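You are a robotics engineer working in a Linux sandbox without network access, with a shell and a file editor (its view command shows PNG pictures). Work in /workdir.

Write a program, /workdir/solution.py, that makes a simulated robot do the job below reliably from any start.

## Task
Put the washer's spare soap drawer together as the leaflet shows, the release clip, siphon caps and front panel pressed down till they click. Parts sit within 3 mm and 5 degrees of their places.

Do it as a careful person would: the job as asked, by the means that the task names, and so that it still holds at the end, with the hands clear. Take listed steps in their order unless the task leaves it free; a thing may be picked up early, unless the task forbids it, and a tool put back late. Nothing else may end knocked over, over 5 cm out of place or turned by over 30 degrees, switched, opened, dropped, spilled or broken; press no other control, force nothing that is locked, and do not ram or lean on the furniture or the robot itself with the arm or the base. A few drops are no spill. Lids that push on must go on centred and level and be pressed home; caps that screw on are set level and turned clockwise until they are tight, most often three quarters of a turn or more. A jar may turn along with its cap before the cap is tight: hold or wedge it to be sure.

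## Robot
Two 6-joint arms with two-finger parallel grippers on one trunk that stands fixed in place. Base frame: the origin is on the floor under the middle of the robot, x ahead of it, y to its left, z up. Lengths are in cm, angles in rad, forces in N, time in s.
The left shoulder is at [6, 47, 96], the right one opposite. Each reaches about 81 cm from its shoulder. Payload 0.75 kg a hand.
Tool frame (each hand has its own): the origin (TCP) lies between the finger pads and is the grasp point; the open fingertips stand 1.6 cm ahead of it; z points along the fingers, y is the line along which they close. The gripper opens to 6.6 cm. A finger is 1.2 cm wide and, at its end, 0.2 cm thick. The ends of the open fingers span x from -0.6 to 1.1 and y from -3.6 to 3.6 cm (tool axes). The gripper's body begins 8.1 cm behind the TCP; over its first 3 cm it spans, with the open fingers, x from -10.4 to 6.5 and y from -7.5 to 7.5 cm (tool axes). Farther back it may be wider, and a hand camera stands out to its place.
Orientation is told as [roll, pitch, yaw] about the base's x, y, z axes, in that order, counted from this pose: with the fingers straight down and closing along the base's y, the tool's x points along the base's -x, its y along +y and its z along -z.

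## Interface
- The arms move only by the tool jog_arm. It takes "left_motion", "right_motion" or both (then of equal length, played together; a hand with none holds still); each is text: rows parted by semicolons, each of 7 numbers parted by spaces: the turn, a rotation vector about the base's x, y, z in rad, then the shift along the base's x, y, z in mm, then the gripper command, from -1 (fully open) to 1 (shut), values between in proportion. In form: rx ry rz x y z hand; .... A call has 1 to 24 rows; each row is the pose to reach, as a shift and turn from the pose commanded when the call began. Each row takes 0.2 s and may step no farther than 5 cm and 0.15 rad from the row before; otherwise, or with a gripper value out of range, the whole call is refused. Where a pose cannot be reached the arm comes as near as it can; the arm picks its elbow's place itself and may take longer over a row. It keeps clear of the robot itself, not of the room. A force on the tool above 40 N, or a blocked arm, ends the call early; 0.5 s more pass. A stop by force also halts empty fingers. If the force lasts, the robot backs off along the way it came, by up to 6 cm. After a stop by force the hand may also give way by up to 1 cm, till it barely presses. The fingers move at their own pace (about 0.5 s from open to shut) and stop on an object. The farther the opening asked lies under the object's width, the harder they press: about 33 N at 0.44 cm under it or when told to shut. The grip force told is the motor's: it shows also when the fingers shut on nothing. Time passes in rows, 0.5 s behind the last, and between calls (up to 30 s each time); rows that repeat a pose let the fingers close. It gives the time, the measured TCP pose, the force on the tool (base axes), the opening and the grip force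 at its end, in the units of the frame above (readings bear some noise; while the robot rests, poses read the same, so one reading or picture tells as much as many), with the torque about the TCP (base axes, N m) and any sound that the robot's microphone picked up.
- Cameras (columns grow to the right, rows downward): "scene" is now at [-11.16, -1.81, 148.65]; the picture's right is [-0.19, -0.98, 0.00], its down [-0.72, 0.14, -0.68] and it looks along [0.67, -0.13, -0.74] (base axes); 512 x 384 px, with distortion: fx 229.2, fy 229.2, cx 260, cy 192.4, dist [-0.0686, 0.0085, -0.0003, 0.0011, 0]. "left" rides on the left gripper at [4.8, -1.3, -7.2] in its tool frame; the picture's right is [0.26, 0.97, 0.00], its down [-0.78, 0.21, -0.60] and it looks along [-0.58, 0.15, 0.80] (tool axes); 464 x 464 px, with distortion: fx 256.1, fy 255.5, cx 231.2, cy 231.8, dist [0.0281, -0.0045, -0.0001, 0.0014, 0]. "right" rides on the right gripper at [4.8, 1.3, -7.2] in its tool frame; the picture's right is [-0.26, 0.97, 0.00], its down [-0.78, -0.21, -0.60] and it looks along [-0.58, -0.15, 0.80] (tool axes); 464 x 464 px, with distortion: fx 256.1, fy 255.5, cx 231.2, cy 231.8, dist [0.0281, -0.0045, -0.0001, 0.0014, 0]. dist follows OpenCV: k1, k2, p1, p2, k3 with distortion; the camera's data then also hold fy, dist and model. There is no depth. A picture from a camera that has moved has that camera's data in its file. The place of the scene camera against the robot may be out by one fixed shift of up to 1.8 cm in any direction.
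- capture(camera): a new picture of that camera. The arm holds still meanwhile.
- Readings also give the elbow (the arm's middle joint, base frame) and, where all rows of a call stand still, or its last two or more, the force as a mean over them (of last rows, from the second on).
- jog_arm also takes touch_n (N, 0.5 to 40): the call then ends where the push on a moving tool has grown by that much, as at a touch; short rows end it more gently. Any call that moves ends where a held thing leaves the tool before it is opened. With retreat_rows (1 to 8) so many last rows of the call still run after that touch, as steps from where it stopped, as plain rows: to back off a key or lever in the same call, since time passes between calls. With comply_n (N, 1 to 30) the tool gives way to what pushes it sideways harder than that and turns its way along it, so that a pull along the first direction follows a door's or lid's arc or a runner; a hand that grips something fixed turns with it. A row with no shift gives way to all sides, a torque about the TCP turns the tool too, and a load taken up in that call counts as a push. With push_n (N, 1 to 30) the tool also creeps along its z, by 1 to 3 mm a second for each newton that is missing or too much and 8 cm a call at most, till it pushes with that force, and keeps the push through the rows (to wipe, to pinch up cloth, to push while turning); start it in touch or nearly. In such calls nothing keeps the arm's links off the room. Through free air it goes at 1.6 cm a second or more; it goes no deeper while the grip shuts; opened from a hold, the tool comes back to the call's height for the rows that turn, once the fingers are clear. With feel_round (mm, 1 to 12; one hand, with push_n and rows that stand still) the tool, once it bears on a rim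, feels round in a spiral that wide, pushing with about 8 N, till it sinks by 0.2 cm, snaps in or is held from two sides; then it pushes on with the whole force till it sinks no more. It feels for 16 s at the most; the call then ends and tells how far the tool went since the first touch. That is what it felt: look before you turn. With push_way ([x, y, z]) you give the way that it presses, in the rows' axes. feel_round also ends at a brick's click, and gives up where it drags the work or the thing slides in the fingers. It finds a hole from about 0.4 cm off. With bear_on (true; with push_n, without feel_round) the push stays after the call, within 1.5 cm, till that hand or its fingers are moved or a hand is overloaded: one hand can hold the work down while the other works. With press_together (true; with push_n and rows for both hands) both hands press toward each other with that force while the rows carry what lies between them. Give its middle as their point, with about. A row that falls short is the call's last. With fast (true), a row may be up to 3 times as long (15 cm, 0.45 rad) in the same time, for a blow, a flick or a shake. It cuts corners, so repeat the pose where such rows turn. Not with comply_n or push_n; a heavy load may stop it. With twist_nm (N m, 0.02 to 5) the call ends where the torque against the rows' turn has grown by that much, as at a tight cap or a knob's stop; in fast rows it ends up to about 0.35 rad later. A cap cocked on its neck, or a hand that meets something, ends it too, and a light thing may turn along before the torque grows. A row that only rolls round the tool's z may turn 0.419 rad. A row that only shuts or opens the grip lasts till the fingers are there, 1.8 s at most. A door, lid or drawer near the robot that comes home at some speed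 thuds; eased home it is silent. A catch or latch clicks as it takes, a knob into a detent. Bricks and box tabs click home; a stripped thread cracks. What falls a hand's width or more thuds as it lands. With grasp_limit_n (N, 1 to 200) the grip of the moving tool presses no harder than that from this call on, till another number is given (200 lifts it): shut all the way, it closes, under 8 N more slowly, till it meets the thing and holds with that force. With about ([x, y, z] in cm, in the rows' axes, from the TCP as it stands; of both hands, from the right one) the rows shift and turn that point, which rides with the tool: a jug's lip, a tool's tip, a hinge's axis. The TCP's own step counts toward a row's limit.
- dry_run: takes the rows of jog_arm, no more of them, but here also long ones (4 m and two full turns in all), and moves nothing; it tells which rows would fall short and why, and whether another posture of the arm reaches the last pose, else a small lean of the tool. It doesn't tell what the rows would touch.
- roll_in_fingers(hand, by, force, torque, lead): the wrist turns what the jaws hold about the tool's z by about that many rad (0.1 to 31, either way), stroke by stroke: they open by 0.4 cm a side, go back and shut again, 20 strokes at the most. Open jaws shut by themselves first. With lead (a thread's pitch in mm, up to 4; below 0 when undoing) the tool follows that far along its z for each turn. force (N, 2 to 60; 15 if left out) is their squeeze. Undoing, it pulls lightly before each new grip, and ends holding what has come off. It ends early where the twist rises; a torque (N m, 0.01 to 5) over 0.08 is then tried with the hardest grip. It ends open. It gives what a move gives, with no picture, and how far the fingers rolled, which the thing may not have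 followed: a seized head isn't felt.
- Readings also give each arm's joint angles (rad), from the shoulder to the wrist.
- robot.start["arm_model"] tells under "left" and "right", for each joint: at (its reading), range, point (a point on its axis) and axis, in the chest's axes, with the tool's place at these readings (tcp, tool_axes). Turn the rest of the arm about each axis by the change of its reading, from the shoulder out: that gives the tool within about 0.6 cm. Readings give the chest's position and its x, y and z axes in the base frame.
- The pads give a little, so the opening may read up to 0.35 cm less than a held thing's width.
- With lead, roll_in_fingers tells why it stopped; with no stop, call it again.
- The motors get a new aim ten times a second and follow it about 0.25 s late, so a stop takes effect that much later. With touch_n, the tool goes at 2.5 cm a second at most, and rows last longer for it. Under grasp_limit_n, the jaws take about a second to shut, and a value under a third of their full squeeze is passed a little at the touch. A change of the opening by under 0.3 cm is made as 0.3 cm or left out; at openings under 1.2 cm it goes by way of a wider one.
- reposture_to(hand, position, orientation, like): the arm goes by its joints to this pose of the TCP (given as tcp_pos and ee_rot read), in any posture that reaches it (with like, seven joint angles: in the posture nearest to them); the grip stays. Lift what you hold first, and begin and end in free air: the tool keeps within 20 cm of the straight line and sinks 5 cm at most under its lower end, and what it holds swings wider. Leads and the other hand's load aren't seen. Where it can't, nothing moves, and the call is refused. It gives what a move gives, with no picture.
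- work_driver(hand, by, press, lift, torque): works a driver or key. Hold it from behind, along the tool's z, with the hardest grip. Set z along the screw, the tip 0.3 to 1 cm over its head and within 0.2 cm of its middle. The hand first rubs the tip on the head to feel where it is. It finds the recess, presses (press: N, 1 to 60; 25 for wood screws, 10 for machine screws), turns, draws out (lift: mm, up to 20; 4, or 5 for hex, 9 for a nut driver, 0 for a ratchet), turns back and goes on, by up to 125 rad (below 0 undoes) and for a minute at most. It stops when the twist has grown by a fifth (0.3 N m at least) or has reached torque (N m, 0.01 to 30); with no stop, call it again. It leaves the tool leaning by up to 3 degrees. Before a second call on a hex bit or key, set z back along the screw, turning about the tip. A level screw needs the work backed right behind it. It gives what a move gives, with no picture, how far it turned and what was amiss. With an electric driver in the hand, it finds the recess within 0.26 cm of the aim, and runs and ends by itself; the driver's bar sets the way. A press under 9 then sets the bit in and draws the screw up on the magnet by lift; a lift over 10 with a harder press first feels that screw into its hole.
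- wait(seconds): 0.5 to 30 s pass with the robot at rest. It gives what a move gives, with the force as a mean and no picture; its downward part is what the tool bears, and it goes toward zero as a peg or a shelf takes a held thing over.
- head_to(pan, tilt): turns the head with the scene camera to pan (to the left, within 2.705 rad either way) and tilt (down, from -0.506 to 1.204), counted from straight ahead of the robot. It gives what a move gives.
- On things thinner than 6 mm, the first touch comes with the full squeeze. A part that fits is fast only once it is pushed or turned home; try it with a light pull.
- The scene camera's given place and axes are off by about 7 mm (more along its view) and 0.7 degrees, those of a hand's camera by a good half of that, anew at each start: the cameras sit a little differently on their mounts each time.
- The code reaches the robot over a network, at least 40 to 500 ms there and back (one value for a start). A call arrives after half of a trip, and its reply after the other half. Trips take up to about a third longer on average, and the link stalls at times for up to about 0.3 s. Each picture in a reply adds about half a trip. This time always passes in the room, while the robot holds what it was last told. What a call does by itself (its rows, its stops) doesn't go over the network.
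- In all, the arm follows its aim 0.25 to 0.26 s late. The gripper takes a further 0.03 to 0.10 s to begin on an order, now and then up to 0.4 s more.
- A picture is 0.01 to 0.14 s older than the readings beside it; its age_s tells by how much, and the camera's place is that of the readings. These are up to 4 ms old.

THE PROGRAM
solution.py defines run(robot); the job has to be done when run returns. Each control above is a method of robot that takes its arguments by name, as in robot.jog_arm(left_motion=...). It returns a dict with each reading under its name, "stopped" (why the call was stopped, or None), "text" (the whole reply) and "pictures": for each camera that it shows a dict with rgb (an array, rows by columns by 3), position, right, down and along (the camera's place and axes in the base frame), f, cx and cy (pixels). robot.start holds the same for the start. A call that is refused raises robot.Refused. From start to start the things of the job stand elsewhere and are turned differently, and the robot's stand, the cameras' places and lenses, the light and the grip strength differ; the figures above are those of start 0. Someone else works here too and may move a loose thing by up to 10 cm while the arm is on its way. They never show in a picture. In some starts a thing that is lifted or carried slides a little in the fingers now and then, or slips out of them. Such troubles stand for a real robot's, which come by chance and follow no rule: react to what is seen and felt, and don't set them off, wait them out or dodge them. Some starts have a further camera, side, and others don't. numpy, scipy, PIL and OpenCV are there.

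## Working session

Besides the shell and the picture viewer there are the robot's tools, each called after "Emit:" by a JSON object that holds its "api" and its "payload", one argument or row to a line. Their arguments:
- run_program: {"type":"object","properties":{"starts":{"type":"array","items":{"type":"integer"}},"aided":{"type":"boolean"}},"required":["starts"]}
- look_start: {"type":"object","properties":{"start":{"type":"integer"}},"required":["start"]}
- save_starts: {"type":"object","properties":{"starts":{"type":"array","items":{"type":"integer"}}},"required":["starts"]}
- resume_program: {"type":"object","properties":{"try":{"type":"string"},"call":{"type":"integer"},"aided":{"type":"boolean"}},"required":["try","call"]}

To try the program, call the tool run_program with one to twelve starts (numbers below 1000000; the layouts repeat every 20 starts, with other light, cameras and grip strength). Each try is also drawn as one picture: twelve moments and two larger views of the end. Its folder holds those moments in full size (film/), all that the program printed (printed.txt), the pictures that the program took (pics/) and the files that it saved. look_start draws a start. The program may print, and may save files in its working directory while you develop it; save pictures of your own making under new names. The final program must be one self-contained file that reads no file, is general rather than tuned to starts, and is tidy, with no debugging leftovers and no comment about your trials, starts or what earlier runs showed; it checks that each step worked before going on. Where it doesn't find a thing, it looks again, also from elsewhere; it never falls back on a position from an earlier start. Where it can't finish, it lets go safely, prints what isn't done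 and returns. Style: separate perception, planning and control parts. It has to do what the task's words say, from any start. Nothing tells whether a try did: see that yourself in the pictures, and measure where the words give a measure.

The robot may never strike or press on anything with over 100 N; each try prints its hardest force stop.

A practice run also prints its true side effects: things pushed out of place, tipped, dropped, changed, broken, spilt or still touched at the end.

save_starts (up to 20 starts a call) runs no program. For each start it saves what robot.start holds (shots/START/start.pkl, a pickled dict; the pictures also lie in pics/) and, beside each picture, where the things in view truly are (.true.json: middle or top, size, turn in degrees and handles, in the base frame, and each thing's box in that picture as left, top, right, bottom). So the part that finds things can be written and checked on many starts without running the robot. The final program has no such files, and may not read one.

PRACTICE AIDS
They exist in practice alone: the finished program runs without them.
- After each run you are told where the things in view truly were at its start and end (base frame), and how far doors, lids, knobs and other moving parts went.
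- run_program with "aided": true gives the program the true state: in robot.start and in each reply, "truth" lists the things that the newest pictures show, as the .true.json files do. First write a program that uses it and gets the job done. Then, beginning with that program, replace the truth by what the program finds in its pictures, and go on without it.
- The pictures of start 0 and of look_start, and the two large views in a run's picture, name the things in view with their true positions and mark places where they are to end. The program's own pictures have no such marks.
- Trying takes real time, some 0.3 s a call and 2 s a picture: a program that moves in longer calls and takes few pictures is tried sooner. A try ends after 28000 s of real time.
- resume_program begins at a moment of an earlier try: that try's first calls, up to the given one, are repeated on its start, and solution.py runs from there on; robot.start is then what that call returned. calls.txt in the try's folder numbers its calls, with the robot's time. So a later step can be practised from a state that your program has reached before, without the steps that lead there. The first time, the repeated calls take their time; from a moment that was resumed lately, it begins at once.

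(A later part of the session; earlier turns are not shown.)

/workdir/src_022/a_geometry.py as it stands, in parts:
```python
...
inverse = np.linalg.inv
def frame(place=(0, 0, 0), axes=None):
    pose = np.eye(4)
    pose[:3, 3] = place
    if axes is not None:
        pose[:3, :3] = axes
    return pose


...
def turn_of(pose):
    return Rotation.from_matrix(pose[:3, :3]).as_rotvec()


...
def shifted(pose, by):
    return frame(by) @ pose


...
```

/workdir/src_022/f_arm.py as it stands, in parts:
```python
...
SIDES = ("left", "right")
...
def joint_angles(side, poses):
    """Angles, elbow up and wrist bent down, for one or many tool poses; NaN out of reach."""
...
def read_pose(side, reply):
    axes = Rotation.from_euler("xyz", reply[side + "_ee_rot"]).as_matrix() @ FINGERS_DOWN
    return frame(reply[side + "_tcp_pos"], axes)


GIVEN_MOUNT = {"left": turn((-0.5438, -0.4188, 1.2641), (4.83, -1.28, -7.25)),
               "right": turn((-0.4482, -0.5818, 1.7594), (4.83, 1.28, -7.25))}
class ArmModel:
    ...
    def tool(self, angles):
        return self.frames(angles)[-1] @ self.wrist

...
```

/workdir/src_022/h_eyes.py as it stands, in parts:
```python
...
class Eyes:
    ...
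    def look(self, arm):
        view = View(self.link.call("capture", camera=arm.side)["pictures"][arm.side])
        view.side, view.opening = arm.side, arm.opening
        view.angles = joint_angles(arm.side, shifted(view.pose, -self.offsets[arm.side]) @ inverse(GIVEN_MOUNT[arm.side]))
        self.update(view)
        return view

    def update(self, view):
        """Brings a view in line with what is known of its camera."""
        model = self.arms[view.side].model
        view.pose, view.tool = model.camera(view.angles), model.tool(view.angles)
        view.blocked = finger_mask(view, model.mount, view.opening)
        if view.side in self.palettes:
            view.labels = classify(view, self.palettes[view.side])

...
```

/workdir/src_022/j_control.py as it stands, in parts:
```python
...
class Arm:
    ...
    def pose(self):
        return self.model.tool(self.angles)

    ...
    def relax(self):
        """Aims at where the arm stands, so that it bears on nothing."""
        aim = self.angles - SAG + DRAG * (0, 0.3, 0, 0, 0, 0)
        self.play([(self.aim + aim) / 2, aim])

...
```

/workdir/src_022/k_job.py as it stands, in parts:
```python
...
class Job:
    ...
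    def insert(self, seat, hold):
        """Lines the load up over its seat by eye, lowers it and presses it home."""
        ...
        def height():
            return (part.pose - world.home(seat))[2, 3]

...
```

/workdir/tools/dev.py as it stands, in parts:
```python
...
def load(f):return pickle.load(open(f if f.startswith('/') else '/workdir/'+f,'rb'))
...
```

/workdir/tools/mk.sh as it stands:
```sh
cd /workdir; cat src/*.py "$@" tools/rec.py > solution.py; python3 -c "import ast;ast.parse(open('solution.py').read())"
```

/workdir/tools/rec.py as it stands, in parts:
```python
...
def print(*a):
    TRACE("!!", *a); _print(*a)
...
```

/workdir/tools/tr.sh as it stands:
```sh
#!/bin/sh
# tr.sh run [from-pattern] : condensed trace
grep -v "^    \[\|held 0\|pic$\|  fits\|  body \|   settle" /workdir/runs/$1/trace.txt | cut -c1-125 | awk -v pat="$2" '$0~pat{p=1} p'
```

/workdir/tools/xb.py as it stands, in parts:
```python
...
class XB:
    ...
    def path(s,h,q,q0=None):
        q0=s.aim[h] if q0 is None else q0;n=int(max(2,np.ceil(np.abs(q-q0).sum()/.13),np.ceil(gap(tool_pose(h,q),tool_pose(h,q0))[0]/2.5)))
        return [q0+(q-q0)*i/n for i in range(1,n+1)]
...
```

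```bash
cd /workdir && cat src/e_hand.py && cat > /tmp/t43.py <<'EOF'
import sys,pickle,glob
exec(''.join(open(f).read() for f in sorted(glob.glob('/workdir/src/*.py'))))
np.set_printoptions(precision=2,suppress=True,linewidth=200)
def show(name,st):
    out=[]
    for s in SIDES:
        p=st['pictures'][s];P=frame(p['position'],np.array([p['right'],p['down'],p['along']]).T)
        D=inverse(read_pose(s,st)@GIVEN_MOUNT[s])@P
        out.append(f"{D[:3,3]} {np.linalg.norm(turn_of(D))*1e3:.0f} f{p['f']:.0f} {p['rgb'].shape[0]}")
    print(name,*out,list(st['pictures']))
for f in sorted(glob.glob('/workdir/shots/*/start.pkl')):show(f.split('/')[-2],pickle.load(open(f,'rb')))
for f in sorted(glob.glob('/workdir/runs/0[12][019]*/rec.pkl')):show(f.split('/')[-2],pickle.load(open(f,'rb'))[0][2])
EOF
python3 /tmp/t43.py
```

```text
# ======================================================================================
# Perception: the fingers in the hand's own picture
# ======================================================================================

WIDEST = 6.6
# Straight edges of the finger on the tool's +y side, y counted from its tip's inner edge.
FINGER_EDGES = np.array([
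    [(-0.221, 0.01, 1.748), (0.790, 0.01, 1.748)], [(-0.221, 0.01, 1.748), (-2.601, 0.649, -5)],
    [(0.790, 0.01, 1.748), (1.669, 0.533, -3)], [(0.753, 0.252, 1.748), (1.740, 2.209, -3)],
    [(0.163, 0.18, -0.055), (-1.579, 0.649, -5)], [(0.163, 0.18, -0.055), (0.753, 0.46, -3)]])
# Cross-sections of that finger: z, then its spans in x and in y.
FINGER_SECTIONS = np.array([(1.75, -0.22, 0.79, 0.0, 0.26), (-3.0, -1.9, 1.75, 0.45, 2.25),
                            (-4.2, -2.4, 2.3, 0.55, 4.2), (-6.0, -3.0, 3.3, 0.7, 4.2)])


def finger_corners(opening, side):
    """Corners of a finger's cross-sections in the tool frame."""
    return np.array([[(x, side * (y + opening / 2), z) for x in (x0, x1) for y in (y0, y1)]
                     for z, x0, x1, y0, y1 in FINGER_SECTIONS])


def finger_mask(view, mount, opening):
    mask = np.zeros((view.height, view.width), np.uint8)
    for side in (-1, 1):
        corners = finger_corners(opening, side)
        for near, far in zip(corners, corners[1:]):
            points = np.concatenate([near + share * (far - near) for share in np.linspace(0, 1, 6)])
            outline = cv2.convexHull(np.round(view.pixels(carry(inverse(mount), points))).astype(np.int32))
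            cv2.fillConvexPoly(mask, outline, 1)
    return cv2.dilate(mask, cv2.getStructuringElement(cv2.MORPH_ELLIPSE, (9, 9))) > 0


def find_mount(views, nominal):
    """The camera's true pose in the tool frame, from where the open fingers appear."""
    fingers = Shape(lines=[(edge + WIDEST / 2 * Y) * (1, side, 1) for side in (-1, 1) for edge in FINGER_EDGES],
                    step=0.1)
    views = [copy.copy(view) for view in views]
    for view in views:
        view.pose, view.blocked = nominal, np.zeros_like(view.blocked)
    leeway = [0.005] * 3 + [0.3] * 3
    sideways = (-0.8, -0.4, 0, 0.4, 0.8)
    tries = [fit_shape(views[:1], fingers, frame(nominal[:3, :3] @ off), leeway, nominal, reaches=(10, 6, 3, 2))
             for off in itertools.product(sideways, sideways, (-0.7, 0, 0.7))]
    best = max(tries, key=lambda fit: fit.count)
    return inverse(fit_shape(views, fingers, best.pose, leeway, nominal, reaches=(3, 2, 2)).pose) @ nominal


0 [-0.09  0.08 -0.02] 2 f256 464 [-0.02  0.02 -0.09] 2 f256 464 ['scene', 'right', 'left']
1 [ 0.06  0.09 -0.01] 1 f256 464 [-0.08  0.04 -0.06] 2 f256 464 ['scene', 'right', 'left', 'side']
10 [ 0.08  0.04 -0.08] 2 f256 464 [-0.03  0.11 -0.05] 2 f256 464 ['scene', 'right', 'left', 'side']
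11 [0.02 0.16 0.  ] 3 f256 464 [-0.07  0.02 -0.1 ] 3 f256 464 ['scene', 'right', 'left', 'side']
12 [ 0.07 -0.03 -0.16] 1 f256 464 [ 0.02  0.08 -0.01] 2 f256 464 ['scene', 'right', 'left', 'side']
13 [-0.11  0.1  -0.04] 2 f256 464 [ 0.01 -0.01 -0.13] 2 f256 464 ['scene', 'right', 'left', 'side']
14 [ 0.14  0.09 -0.04] 1 f256 464 [-0.11  0.07 -0.06] 0 f256 464 ['scene', 'right', 'left', 'side']
15 [-0.08 -0.05 -0.13] 1 f256 464 [ 0.08  0.05 -0.11] 1 f256 464 ['scene', 'right', 'left', 'side']
16 [-0.01  0.11 -0.01] 3 f256 464 [-0.07  0.04 -0.08] 2 f256 464 ['scene', 'right', 'left', 'side']
17 [-0.09 -0.   -0.09] 2 f256 464 [ 0.05  0.04 -0.1 ] 1 f256 464 ['scene', 'right', 'left', 'side']
18 [0.03 0.16 0.02] 1 f256 464 [-0.09  0.01 -0.11] 1 f256 464 ['scene', 'right', 'left', 'side']
19 [-0.02  0.11 -0.  ] 1 f256 464 [-0.02  0.   -0.09] 2 f256 464 ['scene', 'right', 'left', 'side']
2 [ 0.02 -0.07 -0.14] 2 f256 464 [ 0.03  0.12 -0.07] 1 f256 464 ['scene', 'right', 'left', 'side']
3 [ 0.09 -0.03 -0.15] 1 f256 464 [ 0.01  0.13 -0.03] 1 f256 464 ['scene', 'right', 'left', 'side']
4 [-0.06  0.09 -0.01] 2 f256 464 [-0.01 -0.01 -0.07] 1 f256 464 ['scene', 'right', 'left', 'side']
5 [-0.09  0.12 -0.05] 2 f256 464 [-0.04  0.   -0.16] 2 f256 464 ['scene', 'right', 'left', 'side']
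6 [ 0.1   0.04 -0.05] 1 f256 464 [ 0.    0.1  -0.04] 3 f256 464 ['scene', 'right', 'left', 'side']
7 [ 0.04 -0.01 -0.16] 1 f256 464 [ 0.05  0.11 -0.05] 2 f256 464 ['scene', 'right', 'left']
8 [-0.08  0.1  -0.04] 2 f256 464 [ 0.01  0.   -0.09] 1 f256 464 ['scene', 'right', 'left']
9 [ 0.11 -0.01 -0.07] 1 f256 464 [-0.05  0.1  -0.03] 2 f256 464 ['scene', 'right', 'left', 'side']
019_start41 [-0.01 -0.04 -0.1 ] 3 f256 464 [ 0.06  0.09 -0.07] 3 f256 464 ['scene', 'right', 'left', 'side']
019_start48 [-0.05  0.12 -0.03] 2 f256 464 [-0.02 -0.   -0.1 ] 2 f256 464 ['scene', 'right', 'left', 'side']
019_start55 [ 0.14  0.07 -0.04] 1 f256 464 [-0.06  0.1  -0.04] 1 f256 464 ['scene', 'right', 'left', 'side']
020_start48 [-0.05  0.12 -0.03] 2 f256 464 [-0.02 -0.   -0.1 ] 2 f256 464 ['scene', 'right', 'left', 'side']
020_start55 [ 0.14  0.07 -0.04] 1 f256 464 [-0.06  0.1  -0.04] 1 f256 464 ['scene', 'right', 'left', 'side']
020_start62 [-0.01  0.18  0.01] 2 f256 464 [-0.04  0.04 -0.12] 3 f256 464 ['scene', 'right', 'left', 'side']
020_start63 [ 0.02 -0.07 -0.19] 1 f256 464 [ 0.07  0.15 -0.05] 1 f256 464 ['scene', 'right', 'left', 'side']
021_start64 [ 0.13  0.04 -0.08] 1 f256 464 [-0.03  0.05 -0.07] 1 f256 464 ['scene', 'right', 'left', 'side']
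021_start65 [ 0.11  0.01 -0.07] 1 f256 464 [-0.04  0.1  -0.04] 2 f256 464 ['scene', 'right', 'left', 'side']
021_start66 [0.09 0.1  0.01] 1 f256 464 [-0.06  0.03 -0.05] 2 f256 464 ['scene', 'right', 'left', 'side']
021_start67 [0.06 0.13 0.  ] 2 f256 464 [-0.06  0.05 -0.07] 2 f256 464 ['scene', 'right', 'left', 'side']
021_start69 [-0.09  0.1  -0.02] 1 f256 464 [ 0.   -0.   -0.13] 2 f256 464 ['scene', 'right', 'left', 'side']
021_start70 [ 0.02 -0.04 -0.13] 2 f256 464 [ 0.07  0.09 -0.07] 1 f256 464 ['scene', 'right', 'left', 'side']
021_start71 [-0.06 -0.02 -0.14] 1 f256 464 [ 0.04  0.07 -0.11] 1 f256 464 ['scene', 'right', 'left', 'side']
021_start72 [-0.03  0.11 -0.02] 1 f256 464 [-0.06  0.02 -0.11] 2 f256 464 ['scene', 'right', 'left', 'side']
021_start73 [-0.08 -0.   -0.12] 0 f256 464 [ 0.06  0.04 -0.07] 2 f256 464 ['scene', 'right', 'left', 'side']
021_start74 [-0.05 -0.04 -0.16] 2 f256 464 [ 0.07  0.05 -0.09] 1 f256 464 ['scene', 'right', 'left']
021_start76 [ 0.13  0.06 -0.06] 2 f256 464 [-0.06  0.1  -0.04] 2 f256 464 ['scene', 'right', 'left', 'side']
021_start77 [ 0.09  0.02 -0.1 ] 1 f256 464 [ 0.03  0.1  -0.02] 2 f256 464 ['scene', 'right', 'left', 'side']
```

```bash
cd /workdir && cat > /tmp/e2.py <<'EOF'
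import sys
sys.path.insert(0,'/workdir/tools'); from ed import sub
sub('h','''        start = link.robot.start
        self.offsets = {side: start["pictures"][side]["position"] - (read_pose(side, start) @ GIVEN_MOUNT[side])[:3, 3]
                        for side in SIDES}
        self.palettes, self.sightings, self.body_moves = {}, [], 0
''','''        self.told = {side: [] for side in SIDES}        # the tool's poses by the readings and by the pictures
        self.palettes, self.sightings, self.body_moves = {}, [], 0
''')
sub('h','''        view.side, view.opening = arm.side, arm.opening
        view.angles = joint_angles(arm.side, shifted(view.pose, -self.offsets[arm.side]) @ inverse(GIVEN_MOUNT[arm.side]))
        self.update(view)
        return view
''','''        view.side, view.opening, view.angles = arm.side, arm.opening, self.angles_at(arm.side, view.pose)
        self.update(view)
        return view

    def angles_at(self, side, camera):
        """The joint readings that go with a picture's camera pose. The arm may have crept since
        they were last told; else the two differ by a shift fixed in the room and one fixed in the tool."""
        told = self.told[side]
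        told.append((read_pose(side, self.link.reply), camera @ inverse(GIVEN_MOUNT[side])))
        slopes = np.concatenate([np.c_[np.eye(3), read[:3, :3]] for read, _ in told])
        misses = np.concatenate([(pictured - read)[:3, 3] for read, pictured in told])
        shifts = np.linalg.solve(slopes.T @ slopes + np.diag([0.01] * 3 + [0.05] * 3), slopes.T @ misses)
        return joint_angles(side, shifted(told[-1][1], -slopes[-3:] @ shifts))
''')
EOF
python3 /tmp/e2.py; sh tools/tr.sh 022_start95 "^front panel" | head -80
```

```text
front panel [('l', 35, 1.95), ('l', 60, 1.95), ('l', 0, 1.4), ('l', 0, 1.4)] t 556.7
  confirm 0.82 1.1 320 [0.04 0.02 0.01]
  grasp [-0.01  0.07  0.  ] opening 1.82 1.95
  taken 0.76 [ 0.13 -0.    0.  ]
# 343 jog_arm None stopped in row 5 (left hand): the held thing left the tool; the commanded pose is now the measured one Fal
!! front panel: stopped in row 5 (left hand): the held thing left the tool; the commanded pose is now the measured one
search ['front panel'] [35.4  11.8  75.81]
search ['front panel'] [35.4  16.6  75.81]
search ['front panel'] [37.   16.6  75.81]
  found pale 0.78 1.07 [35.01 12.32 74.92]
front panel [('l', 35, 1.95), ('l', 60, 1.95), ('l', 0, 1.4), ('l', 0, 1.4)] t 589.6
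  confirm 0.84 1.13 295 [0.01 0.01 0.03]
  grasp [ 0.06 -0.05  0.06] opening 1.82 1.95
  taken 0.79 [ 0.02 -0.02  0.04]
# 364 jog_arm None stopped in row 7 (left hand): the held thing left the tool; the commanded pose is now the measured one Fal
!! front panel: stopped in row 7 (left hand): the held thing left the tool; the commanded pose is now the measured one
search ['front panel'] [35.4  11.8  75.81]
search ['front panel'] [35.4  16.6  75.81]
search ['front panel'] [37.   16.6  75.81]
  found pale 0.8 1.08 [34.51 11.13 74.93]
front panel [('l', 35, 1.95), ('l', 60, 1.95), ('l', 0, 1.4), ('l', 0, 1.4)] t 626.2
  confirm 0.83 1.11 297 [ 0.02 -0.02  0.03]
  grasp [0.   0.06 0.05] opening 1.82 1.95
  taken 0.78 [0.   0.09 0.04]
  down [ 0.05 -0.06  0.27]
front panel [('l', 0, 1.4), ('l', 0, 1.4)] t 668.5
  confirm 0.75 0.98 386 [-0.08  0.04 -0.02]
  grasp [-0.    0.04 -0.14] opening 1.32 1.4
  taken 0.63 [ 0.    0.05 -0.04]
  miss [0.03 0.07 7.5 ] [ 0.32  0.15 -0.24]
  miss [ 0.01 -0.18  5.11] [ 0.66 -0.18 -0.1 ]
  miss [ 0.02 -0.06  5.22] [-0.26 -0.11  0.23]
  miss [0.01 0.02 0.13] [-0.09  0.48  0.57]
# 443 jog_arm snap None False
  press 14 [-0.02  0.03 -0.09] [-1.6  1.  16.1] 0.452
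  clicked True drop 0.0
  seating front panel [-0.03  0.   -0.02] 0.2
  seating detergent gate [-0.06 -0.01  0.13] 0.5
  seating release clip [ 0.01 -0.01 -0.06] 1.2
  seating softener insert [0.01 0.04 0.01] 0.3
  seating bleach insert [-0.06 -0.11  0.04] 0.7
  seating siphon cap [ 0.01  0.08 -0.03] 0.3
  seating siphon cap [-0.01 -0.05 -0.06] 0.5
  seating front panel [-0.04  0.07  0.02] 0.8
!! calls 459 pics 81 cpu 86
```

```bash
cd /workdir && awk '/^softener insert/{p=1} p' runs/022_start73/trace.txt | cut -c1-150 | head -70
```

```text
softener insert [('l', 1, 0.3), ('l', 0, 0.3)] t 332.9
# 160 pic
  confirm 0.74 0.98 597 [ 0.03 -0.04 -0.02]
   settle 2 0.9
    [ 0.12 -0.02  3.02] 0.03 [ 1.6 -1.6  3.2]
    [0.08 0.01 2.61] 0.13 [ 1.2 -0.9  3.6]
    [-0.07 -0.04  2.13] 0.14 [ 0.6 -2.5  2.5]
    [-0.09  0.01  1.53] 0.04 [ 0.2 -0.3  3.6]
    [-0.05 -0.01  1.07] 0.08 [ 0.6 -0.8  3.4]
    [-0.09 -0.03  0.52] 0.03 [ 0.1 -0.3  3.5]
    [-0.02 -0.11  0.12] 0.13 [ 0.8 -2.5  3.2]
    [-0.03 -0.05 -0.04] 0.09 [ 0.4 -0.6  3. ]
  grasp [-0.03 -0.05 -0.04] opening 0.18 0.3
# 172 pic
  taken 0.67 [-0.04 -0.13 -0.02]
# 175 pic
  held 0.63 26 26 [-0. -0.  0.] [ 0.11  0.03 -0.11]
  body 0.7 381 [ 0.01  0.02 -0.01] [-0. -0. -0.]
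  miss [-0.16 -0.03  6.09] [-0.    0.44 -0.35]
   settle 10 1.3
# 186 pic
  held 0.73 27 27 [ 0.   -0.   -0.01] [0.07 0.04 0.02]
  body 0.6 302 [-0.   -0.01 -0.01] [0. 0. 0.]
  miss [-0.04  0.04  4.12] [-0.11  0.33  0.31]
   settle 3 0.7
# 190 pic
  held 0.72 28 28 [ 0.   -0.   -0.01] [ 0.05 -0.02  0.01]
  body 0.61 308 [ 0.03  0.02 -0.  ] [ 0. -0.  0.]
  miss [0.07 0.01 4.24] [ 0.06  0.04 -0.15]
    [ 0.01 -0.07  2.2 ] 0.1 [ 0.4 -1.2  2.7]
    [ 0.02 -0.12  1.74] 0.14 [ 1.7 -1.5  3.5]
    [ 0.01 -0.05  1.13] 0.04 [0.2 0.5 2.9]
    [ 0.04 -0.05  0.64] 0.05 [ 2.4 -1.7  2.3]
    [-0.06  0.03  0.11] 0.02 [-0.6 -0.8  2. ]
    [-0.08  0.05  0.03] 0.06 [-0.2 -0.2  3.2]
# 198 pic
  held 0.74 27 27 [-0.01  0.04 -0.01] [ 0.12  1.22 -0.09]
  body 0.3 164 [-0.15 -0.21 -0.06] [0.15 0.21 0.06]
!! softener insert: the drawer's body is no longer there
# 201 pic
  body 0.68 1011 [ 0.   -0.01  0.03] [-0. -0. -0.]
body search False [49.57  4.02 73.81]
# 204 pic
  held 0.65 27 27 [-0.01  0.03  0.01] [-0.15 -1.25  0.02]
   settle 1 0.4
    [-0.13  0.03  0.77] 0 [-2.6  1.3  2.5]
    [-0.17  0.09  0.15] 0 [-6.3  3.6  2.4]
    [-0.07  0.07  0.1 ] 0.1 [-4.2  2.   4.6]
    [0.04 0.04 0.09] 0.21 [-12.7   5.7   6.3]
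    [0.05 0.03 0.09] 0.33 [-8.   3.4  6.7]
    [0.07 0.03 0.09] 0.45 [-9.8  5.2  8.1]
    [ 0.12 -0.01  0.06] 0.54 [-8.   4.5 10. ]
  down [ 0.12 -0.01  0.06]
softener insert [('l', 10, 4.3), ('l', 10, 4.3)] t 438.7
# 217 pic
  confirm 0.82 1.11 410 [ 0.04 -0.08 -0.02]
   settle 1 0.9
    [ 0.04 -0.06  3.11] 0.07 [ 2.1 -1.9  2.5]
    [-0.09  0.04  2.48] 0 [-1.6  1.8  3.3]
    [-0.15  0.09  1.86] 0 [-3.6  2.6  2.7]
    [-0.12  0.07  1.31] 0 [-4.5  3.   2.6]
    [-0.2   0.11  0.76] 0 [-8.1  4.2  2.6]
    [-0.14  0.21  0.4 ] 0.14 [-8.6  4.1  3.4]
    [-0.1   0.21 -0.1 ] 0.04 [-8.9  4.6  2.1]
  grasp [-0.1   0.21 -0.1 ] opening 4.17 4.3
# 227 pic
  taken 0.8 [0.03 0.12 0.07]
# 231 pic
  held 0.76 29 29 [-0. -0.  0.] [-0.01 -0.05 -0.03]
  body 0.71 261 [ 0.01 -0.01 -0.03] [ 0.  0. -0.]
```

```bash
cd /workdir && grep -H "^!! .*\(left the\|not seen in\|not in the\)" runs/0[12][0-9]_*/trace.txt | cut -c1-170; grep -H -A3 "1.95), ('" runs/0[12][0-9]_*/trace.txt | grep "1.95), ('" | cut -c1-140
```

```text
runs/019_start41/trace.txt:!! front panel: stopped in row 1 (left hand): the held thing left the tool; the commanded pose is now the measured one
runs/021_start65/trace.txt:!! front panel: stopped in row 5 (left hand): the held thing left the tool; the commanded pose is now the measured one
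runs/021_start66/trace.txt:!! detergent gate: stopped in row 8 (left hand): the held thing left the tool; the commanded pose is now the measured one
runs/021_start77/trace.txt:!! softener insert: stopped in row 5 (right hand): the held thing left the tool; the commanded pose is now the measured one
runs/022_start95/trace.txt:!! front panel: stopped in row 5 (left hand): the held thing left the tool; the commanded pose is now the measured one
runs/022_start95/trace.txt:!! front panel: stopped in row 7 (left hand): the held thing left the tool; the commanded pose is now the measured one
runs/018_start28/trace.txt:front panel [('r', 5, 1.95), ('r', 5, 1.95)] t 96.8
runs/019_start41/trace.txt:front panel [('l', 45, 1.95), ('l', 50, 1.95), ('l', 20, 1.4), ('l', 20, 1.4)] t 880.2
runs/019_start48/trace.txt:front panel [('r', 5, 1.95), ('r', 5, 1.95)] t 142.0
runs/020_start48/trace.txt:front panel [('r', 5, 1.95), ('r', 5, 1.95)] t 105.3
runs/020_start48/trace.txt:front panel [('r', 45, 1.95), ('r', 50, 1.95), ('r', 20, 1.4), ('r', 20, 1.4)] t 564.4
runs/020_start55/trace.txt:front panel [('l', 35, 1.95), ('l', 60, 1.95), ('l', 0, 1.4), ('l', 0, 1.4)] t 494.4
runs/021_start77/trace.txt:front panel [('r', 5, 1.95), ('r', 5, 1.95), ('r', 45, 1.95), ('r', 50, 1.95), ('r', 0, 1.4), ('r', 0, 1.4)] t 55
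runs/021_start77/trace.txt:front panel [('r', 45, 1.95), ('r', 50, 1.95), ('r', 0, 1.4), ('r', 0, 1.4)] t 593.7
runs/022_start77/trace.txt:front panel [('r', 5, 1.95), ('r', 5, 1.95), ('r', 45, 1.95), ('r', 50, 1.95), ('r', 0, 1.4), ('r', 1, 1.4)] t 48
runs/022_start77/trace.txt:front panel [('r', 45, 1.95), ('r', 50, 1.95), ('r', 0, 1.4), ('r', 1, 1.4)] t 526.4
runs/022_start81/trace.txt:front panel [('l', 45, 1.95), ('l', 50, 1.95), ('l', 20, 1.4), ('l', 20, 1.4)] t 720.1
runs/022_start88/trace.txt:front panel [('r', 4, 1.95), ('r', 5, 1.95)] t 102.4
runs/022_start88/trace.txt:front panel [('r', 45, 1.95), ('r', 50, 1.95), ('r', 20, 1.4), ('r', 20, 1.4)] t 531.3
runs/022_start95/trace.txt:front panel [('l', 35, 1.95), ('l', 60, 1.95), ('l', 0, 1.4), ('l', 0, 1.4)] t 556.7
runs/022_start95/trace.txt:front panel [('l', 35, 1.95), ('l', 60, 1.95), ('l', 0, 1.4), ('l', 0, 1.4)] t 589.6
runs/022_start95/trace.txt:front panel [('l', 35, 1.95), ('l', 60, 1.95), ('l', 0, 1.4), ('l', 0, 1.4)] t 626.2
runs/022_start98/trace.txt:front panel [('l', 4, 1.95), ('l', 5, 1.95), ('l', 55, 1.95), ('l', 40, 1.95), ('l', 0, 1.4), ('l', 0, 1.4)] t 64
runs/022_start98/trace.txt:front panel [('l', 55, 1.95), ('l', 40, 1.95), ('l', 0, 1.4), ('l', 0, 1.4)] t 683.1
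runs/022_start99/trace.txt:front panel [('l', 45, 1.95), ('l', 50, 1.95), ('r', 20, 1.4), ('r', 20, 1.4)] t 651.4
runs/022_start99/trace.txt:front panel [('l', 36, 1.95), ('l', 60, 1.95), ('l', 0, 1.4), ('l', 0, 1.4), ('r', 20, 1.4), ('r', 20, 1.4)] t 68
```

```bash
cd /workdir && python3 - <<'EOF'
import pickle
L=pickle.load(open('runs/022_start95/rec.pkl','rb'))
for j in list(range(340,346))+list(range(361,366))+list(range(383,390)):
    n,k,o=L[j]
    if n=='capture':print(j,[(t['centre'],t['yaw'],t['tilt']) for t in o['truth'] if 'panel' in t['name']])
    else:print(j,n,len(k.get('left_motion','').split(';')),o['left_tcp_pos'],o['left_width'],o['left_grasp_force'],o['left_ft_force'],o['stopped'],o.get('heard'),[(t['centre'],t['yaw'],t['tilt']) for t in o['truth'] if 'panel' in t['name']])
EOF
```

```text
340 jog_arm 2 [35.0, 7.24, 76.88] 4.34 0.1 [-7.2, 7.0, 2.8] None None [([34.4, 12.3, 75.2], 87.0, 95)]
341 jog_arm 1 [35.04, 7.16, 76.81] 1.82 33.1 [-9.6, 10.5, 4.0] None None [([34.4, 12.3, 75.2], 87.0, 95)]
342 [([34.4, 12.3, 75.2], 87.0, 95)]
343 jog_arm 7 [35.18, 6.98, 81.65] 0.0 25.9 [2.9, -3.4, 0.7] stopped in row 5 (left hand): the held thing left the tool; the commanded pose is now the measured one None [([34.5, 12.3, 75.2], 89.0, 95)]
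344 jog_arm 5 [34.18, 9.73, 89.06] 6.58 0.1 [10.3, -11.6, -2.1] None None [([34.5, 12.3, 75.2], 89.0, 95)]
345 reposture_to 1 [33.97, 10.06, 88.42] 6.58 0.1 [3.5, -3.9, 1.0] None None [([34.5, 12.3, 75.2], 89.0, 95)]
361 jog_arm 2 [35.34, 7.17, 76.82] 4.37 0.0 [0.7, -1.0, 2.6] None None [([34.5, 12.3, 75.2], 89.0, 95)]
362 jog_arm 1 [35.32, 7.18, 76.75] 1.82 33.2 [-9.0, 10.5, 3.5] None None [([34.5, 12.3, 75.2], 89.0, 95)]
363 [([34.5, 12.3, 75.2], 89.0, 95)]
364 jog_arm 7 [35.33, 7.12, 82.5] 0.0 25.1 [1.6, -1.6, 0.5] stopped in row 7 (left hand): the held thing left the tool; the commanded pose is now the measured one None [([34.0, 11.1, 75.2], 100.0, 95)]
365 jog_arm 5 [34.08, 9.85, 88.98] 6.61 0.0 [11.2, -11.8, -3.2] None None [([34.0, 11.1, 75.2], 100.0, 95)]
383 jog_arm 1 [35.71, 6.34, 76.7] 1.82 32.8 [-2.9, 3.0, 5.4] None None [([34.0, 11.2, 75.2], 100.0, 95)]
384 [([34.0, 11.2, 75.2], 100.0, 95)]
385 jog_arm 5 [35.53, 6.51, 79.69] 1.82 33.4 [0.8, -1.6, -5.3] None None [([33.8, 11.4, 78.3], 100.0, 95)]
386 jog_arm 24 [29.77, 3.66, 84.02] 1.82 32.8 [0.8, -0.3, 2.9] None None [([35.4, 0.5, 82.5], -14.0, 17)]
387 jog_arm 5 [29.35, 5.78, 81.15] 1.82 33.5 [5.7, -4.4, -8.2] None None [([35.4, 2.6, 81.0], -15.0, 0)]
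388 [([35.4, 2.6, 81.0], -15.0, 0)]
389 jog_arm 8 [29.5, 5.8, 78.87] 1.82 32.6 [1.0, 0.4, 1.7] None None [([35.6, 2.5, 78.7], -16.0, 0)]
```

```bash
cd /workdir && grep -c SLID runs/02[012]_*/trace.txt runs/019_*/trace.txt | tr '\n' ' '; grep -H SLID runs/022_*/trace.txt | cut -c1-150; sh tools/tr.sh 021_start65 "^front panel" | head; python3 - <<'EOF'
import json,glob
print([t for t in json.load(open(glob.glob('/workdir/shots/15/pics/*scene*.true.json')[0]))['things'] if 'panel' in t['name']])
EOF
```

```text
runs/020_start48/trace.txt:4 runs/020_start55/trace.txt:4 runs/020_start62/trace.txt:4 runs/020_start63/trace.txt:1 runs/021_start64/trace.txt:3 runs/021_start65/trace.txt:3 runs/021_start66/trace.txt:1 runs/021_start67/trace.txt:1 runs/021_start69/trace.txt:7 runs/021_start70/trace.txt:2 runs/021_start71/trace.txt:1 runs/021_start72/trace.txt:7 runs/021_start73/trace.txt:0 runs/021_start74/trace.txt:1 runs/021_start76/trace.txt:1 runs/021_start77/trace.txt:8 runs/022_start66/trace.txt:2 runs/022_start69/trace.txt:0 runs/022_start73/trace.txt:0 runs/022_start77/trace.txt:1 runs/022_start80/trace.txt:1 runs/022_start81/trace.txt:2 runs/022_start87/trace.txt:1 runs/022_start88/trace.txt:1 runs/022_start93/trace.txt:2 runs/022_start95/trace.txt:4 runs/022_start98/trace.txt:2 runs/022_start99/trace.txt:1 runs/019_start41/trace.txt:0 runs/019_start48/trace.txt:0 runs/019_start55/trace.txt:0 runs/022_start66/trace.txt:  SLID 0.81 4 19 [ 0.01  0.01 -0.26] [-3.96 -0.17  0.14]
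runs/022_start66/trace.txt:  SLID 0.53 10 14 [-0.    0.05 -0.23] [ 0.8  -0.28 -0.01]
runs/022_start77/trace.txt:  SLID 0.71 7 30 [ 0.01  0.   -0.26] [-1.9  -0.21  0.18]
runs/022_start80/trace.txt:  SLID 0.76 36 51 [0.11 0.02 0.1 ] [-0.97  0.45  0.27]
runs/022_start81/trace.txt:  SLID 0.45 -5 25 [-0.05 -0.03 -0.2 ] [ 1.   -2.16 -0.24]
runs/022_start81/trace.txt:  SLID 0.64 -6 57 [ 0.06  0.01 -0.52] [0.38 0.04 0.37]
runs/022_start87/trace.txt:  SLID 0.67 4 17 [-0.01 -0.   -0.58] [-0.55 -0.24  0.49]
runs/022_start88/trace.txt:  SLID 0.64 0 6 [-0.02  0.02 -0.88] [-0.05  1.11 -0.27]
runs/022_start93/trace.txt:  SLID 0.73 18 27 [-0.01  0.01 -0.2 ] [-0.15 -0.25 -0.03]
runs/022_start93/trace.txt:  SLID 0.59 3 6 [ 0.04  0.01 -0.22] [-0.23  0.11  0.04]
runs/022_start95/trace.txt:  SLID 0.8 9 16 [ 0.01  0.02 -0.4 ] [ 1.16 -0.73  0.1 ]
runs/022_start95/trace.txt:  SLID 0.62 1 6 [ 0.1  -0.04 -0.23] [ 0.31 -0.66  0.05]
runs/022_start95/trace.txt:  SLID 0.65 -1 16 [ 0.06 -0.04 -0.17] [ 2.19 -2.13  0.1 ]
runs/022_start95/trace.txt:  SLID 0.63 1 4 [ 0.12  0.04 -0.37] [-0.25 -0.07  0.03]
runs/022_start98/trace.txt:  SLID 0.68 18 47 [-0.    0.   -0.23] [-0.48 -0.31  0.19]
runs/022_start98/trace.txt:  SLID 0.73 4 7 [-0.   0.  -0.3] [-0.14  0.23  0.05]
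runs/022_start99/trace.txt:  SLID 0.65 33 39 [ 0.04 -0.    0.01] [-0.38  1.77  0.28]
front panel [('l', 0, 1.4), ('l', 0, 1.4)] t 563.4
  confirm 0.79 1.04 331 [-0.04  0.03  0.02]
  grasp [-0.06  0.05 -0.09] opening 1.31 1.4
  taken 0.82 [-0.03  0.01  0.01]
# 305 jog_arm None stopped in row 5 (left hand): the held thing left the tool; the commanded pose is now the measured one Fal
!! front panel: stopped in row 5 (left hand): the held thing left the tool; the commanded pose is now the measured one
search ['front panel'] [38.6   2.2  75.75]
search ['front panel'] [40.2   2.2  75.75]
search ['front panel'] [33.8   0.6  75.75]
  found pale 0.67 0.93 [38.91  2.05 77.29]
[{'name': 'drawer front panel', 'centre': [34.4, 12.3, 75.2], 'size': [19.0, 2.4, 7.2], 'yaw': 87.0, 'tilt': 95, 'foot_top_z': [73.7, 76.7], 'box': [245, 217, 295, 241]}]
```

```bash
cd /workdir && cat tools/seeb.py; python3 - <<'EOF'
import pickle,cv2,numpy as np
L=pickle.load(open('runs/022_start95/rec.pkl','rb'))
ims=[]
for j in (342,363,384,388):
    im=L[j][2]['pictures']['left']['rgb'][:,:,::-1];ims.append(cv2.resize(im,None,fx=1.5,fy=1.5,interpolation=cv2.INTER_CUBIC))
cv2.imwrite('v/a.png',np.vstack([np.hstack(ims[:2]),np.hstack(ims[2:])]))
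EOF
```

```text
"""seeb.py run call call ... : overlay of all things at these captures (after the following track)"""
import sys;sys.path.insert(0,'/workdir/tools')
from rp import *
ims=[];want=list(map(int,sys.argv[2:]))
def patch(ns):
    E=ns['Eyes'];l0=E.look;F=ns['Link'];c0=F.call;st={}
    def flush():
        if 'v' in st:
            w=ns['job'].world;ims.append(overlay(ns,st.pop('v'),w.solids(),z=1.5 if len(want)>2 else 2,title=str(st['i'])))
    def look(s,arm):
        v=l0(s,arm)
        if ns['fake'].i in want:st.update(v=v,i=ns['fake'].i)
        return v
    def call(s,*a,**k):flush();return c0(s,*a,**k)
    E.look=look;F.call=call
ns=replay(sys.argv[1],patch,upto=max(want)+2)
sheet(ims,min(3,len(ims)) if len(ims)!=4 else 2,os.environ.get('OUT','/workdir/v/a.png'))
```

View /workdir/v/a.png

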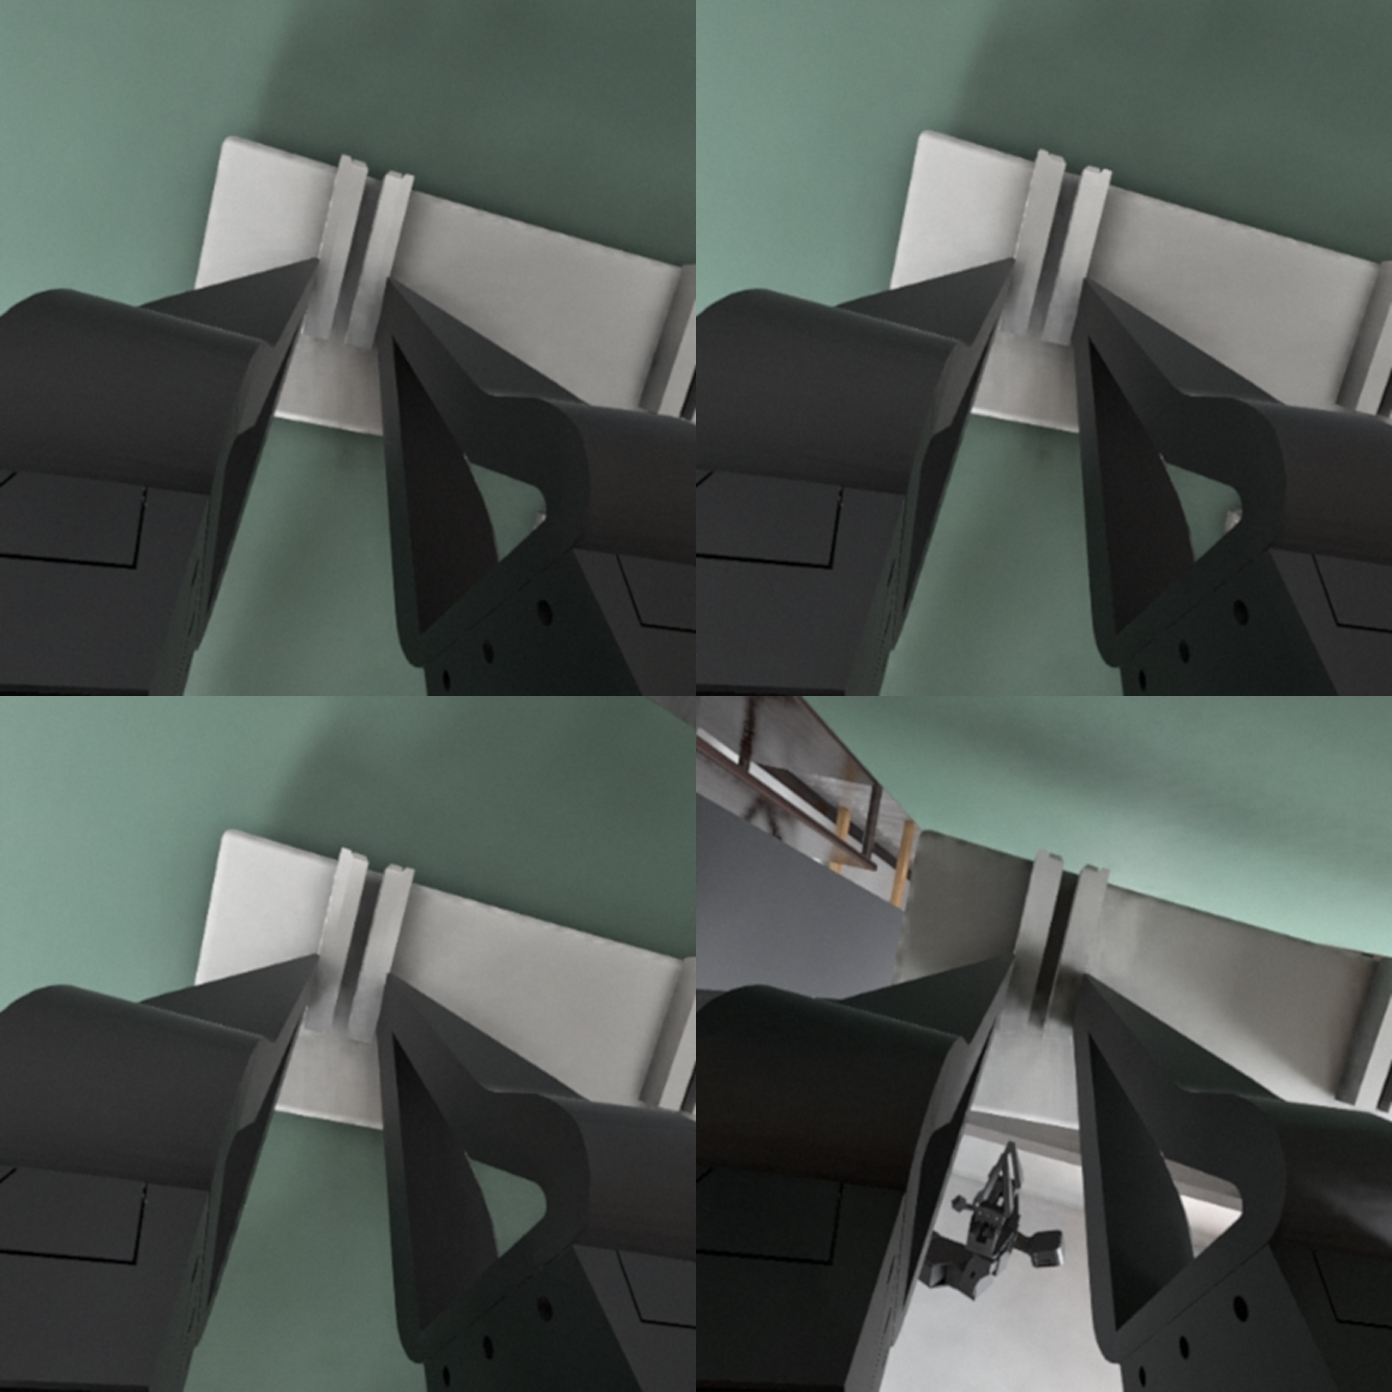

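```bash
cd /workdir && grep -B22 -A22 blocked runs/022_start66/trace.txt | cut -c1-130; echo ------; grep -B28 -A8 fingertip runs/022_start69/trace.txt | cut -c1-130
```

```text
    [0.04 0.1  1.08] 0.14 [ 0.9 -2.4  3.7]
    [-0.01  0.19  0.48] 0.04 [-1.3  2.9  3.1]
    [-0.06  0.3  -0.22] 0 [-4.7 11.   2.2]
  grasp [-0.06  0.3  -0.22] opening 4.17 4.3
# 161 pic
  taken 0.67 [ 0.06 -0.1  -0.  ]
# 164 pic
  held 0.69 35 36 [-0.  0.  0.] [ 0.03  0.03 -0.01]
  body 0.7 623 [ 0.   -0.02  0.03] [-0.  0. -0.]
  miss [-0.07 -0.19  6.23] [-0.1  0.1  0. ]
   settle 3 0.8
# 168 pic
  held 0.72 37 40 [-0.    0.    0.01] [-0.03  0.06  0.01]
  body 0.7 622 [ 0.01 -0.02  0.  ] [ 0.   -0.   -0.01]
  miss [-0.09 -0.08  4.31] [-0.04 -0.31  0.11]
    [-0.12  0.05  3.55] 0.16 [ 1.4 -2.5  3.7]
    [-0.09 -0.    3.26] 0.37 [ 4.8 -3.9 10.6]
    [-0.07 -0.05  3.27] 0.88 [-3.3  3.9 14.7]
# 173 pic
  held 0.82 40 40 [-0.06 -0.02  0.09] [-0.72 -0.18 -0.07]
  body 0.67 654 [-0.01  0.01  0.  ] [ 0. -0. -0.]
  miss [ 0.01 -0.25  3.78] [-0.82 -0.69  0.08]
  blocked
   settle 1 0.9
# 176 pic
  held 0.71 39 40 [ 0.04  0.02 -0.05] [0.39 0.22 0.04]
  body 0.7 614 [-0.01 -0.02 -0.01] [ 0. -0. -0.]
  miss [0.01 0.04 4.37] [ 0.22 -0.09  0.  ]
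    [0.08 0.   3.48] 0 [ 1.6 -1.1  3.8]
    [ 0.07 -0.01  3.04] 0.06 [ 0.7 -1.1  3.2]
    [0.05 0.01 2.54] 0.06 [ 1.1 -1.3  3.9]
    [0.09 0.02 2.1 ] 0.13 [ 0.6 -1.5  2.8]
    [0.09 0.03 1.59] 0.12 [ 1.6 -1.5  3.3]
    [0.04 0.04 1.12] 0.14 [ 2.3 -2.   2.8]
    [0.04 0.03 0.62] 0.14 [ 2.6 -1.7  3.9]
    [-0.02  0.07 -0.11] 0 [-0.1  0.5  3.8]
# 186 pic
  held 0.82 39 39 [-0.02 -0.01  0.04] [-0.32 -0.09 -0.01]
  body 0.67 759 [-0.12  0.03 -0.  ] [ 0. -0.  0.]
  miss [-0.08 -0.    0.37] [-0.11  0.15  0.04]
  clicked False drop 0.25
# 189 pic
  body 0.72 991 [ 0.01  0.01 -0.02] [ 0.   -0.   -0.01]
  fits [  0.     0.8  134.47   0.     0.8  134.47]
  seating softener insert [0.   0.07 0.  ] 0.6
------
  body 0.58 501 [-0.    0.    0.02] [ 0.   -0.02  0.01]
  miss [-0.02  0.02  2.93] [ 0.17  0.09 -0.18]
    [ 0.02 -0.04  2.04] 0.01 [-0.4  1.1  2.2]
    [ 0.   -0.    1.63] 0.1 [0.5 1.9 3.4]
    [-0.08 -0.1   0.73] 0 [2.3 2.  1.7]
    [-0.09 -0.09  0.34] 0.11 [-4.1 -5.6  2.7]
    [-0.11 -0.12 -0.1 ] 0.01 [-1.5 -2.4  1.9]
# 242 pic
  held 0.62 10 10 [-0.   -0.02  0.03] [ 0.18 -0.   -0.01]
  body 0.58 435 [-0.04 -0.08 -0.03] [ 0.   -0.01  0.  ]
  miss [ 0.01 -0.01  0.33] [ 0.4  -0.05 -0.46]
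  clicked False drop 0.25
# 245 pic
  body 0.57 626 [-0.01 -0.03  0.03] [-0.   -0.01  0.  ]
  fits [ 0.07  0.74 43.24  0.07  0.74 43.24]
  seating siphon cap [0.01 0.01 0.07] 1.2
# 248 pic
  body 0.52 873 [-0.06 -0.02 -0.01] [ 0.01  0.   -0.  ]
   settle 2 0.7
    [0.06 0.01 0.75] 0.02 [ 1.5 -1.   3.5]
    [-0.02  0.08  0.16] 0 [-1.2  1.7  1.6]
    [0.03 0.03 0.13] 0.13 [ 1.2 -2.   3.1]
    [ 0.04 -0.03  0.1 ] 0.23 [ 1.2 -1.3  5.6]
    [ 0.05 -0.04  0.1 ] 0.35 [-0.3  0.6  7.6]
    [ 0.1  -0.06  0.09] 0.46 [ 2.1 -1.7  7.7]
    [ 0.15 -0.07  0.08] 0.57 [ 2.3 -1.2  8.5]
# 258 jog_arm snap None False
  press 14 [-0.04  0.04 -0.1 ] [-2.5  2.6 16.2] 0.784
  fingertip [ 0.15 -0.07  0.08] clicked True
# 261 pic
  body 0.55 851 [0.09 0.01 0.01] [ 0.01  0.   -0.  ]
  fits [ 0.17  0.72 27.74  0.17  0.72 27.74]
  seating siphon cap [ 0.03 -0.    0.17] 1.6
front panel [('l', 0, 1.4), ('l', 0, 1.4)] t 461.1
# 264 pic
  confirm 0.59 0.84 343 [-0.01  0.01  0.01]
   settle 2 1.0
```

```bash
cd /workdir && cat > /tmp/e3.py <<'EOF'
import sys
sys.path.insert(0,'/workdir/tools'); from ed import sub
sub('k','''            arm.relax()
            look()
            if height() < max(seat.entered, hold.drop + 0.5):
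''','''            arm.relax()
            with contextlib.suppress(Setback):      # a poor view is no reason to pull the part out again
                look()
            if height() < max(seat.entered, hold.drop + 0.5) or self.link.clicks > clicks:
''')
EOF
python3 /tmp/e3.py; sh tools/mk.sh; rm -f runs/01[5-9]_*/rec.pkl; df -h /workdir | tail -1; du -sh runs
```

```text
/dev/vda        252G  6.3G   75G   8% /
3.0G	runs
```

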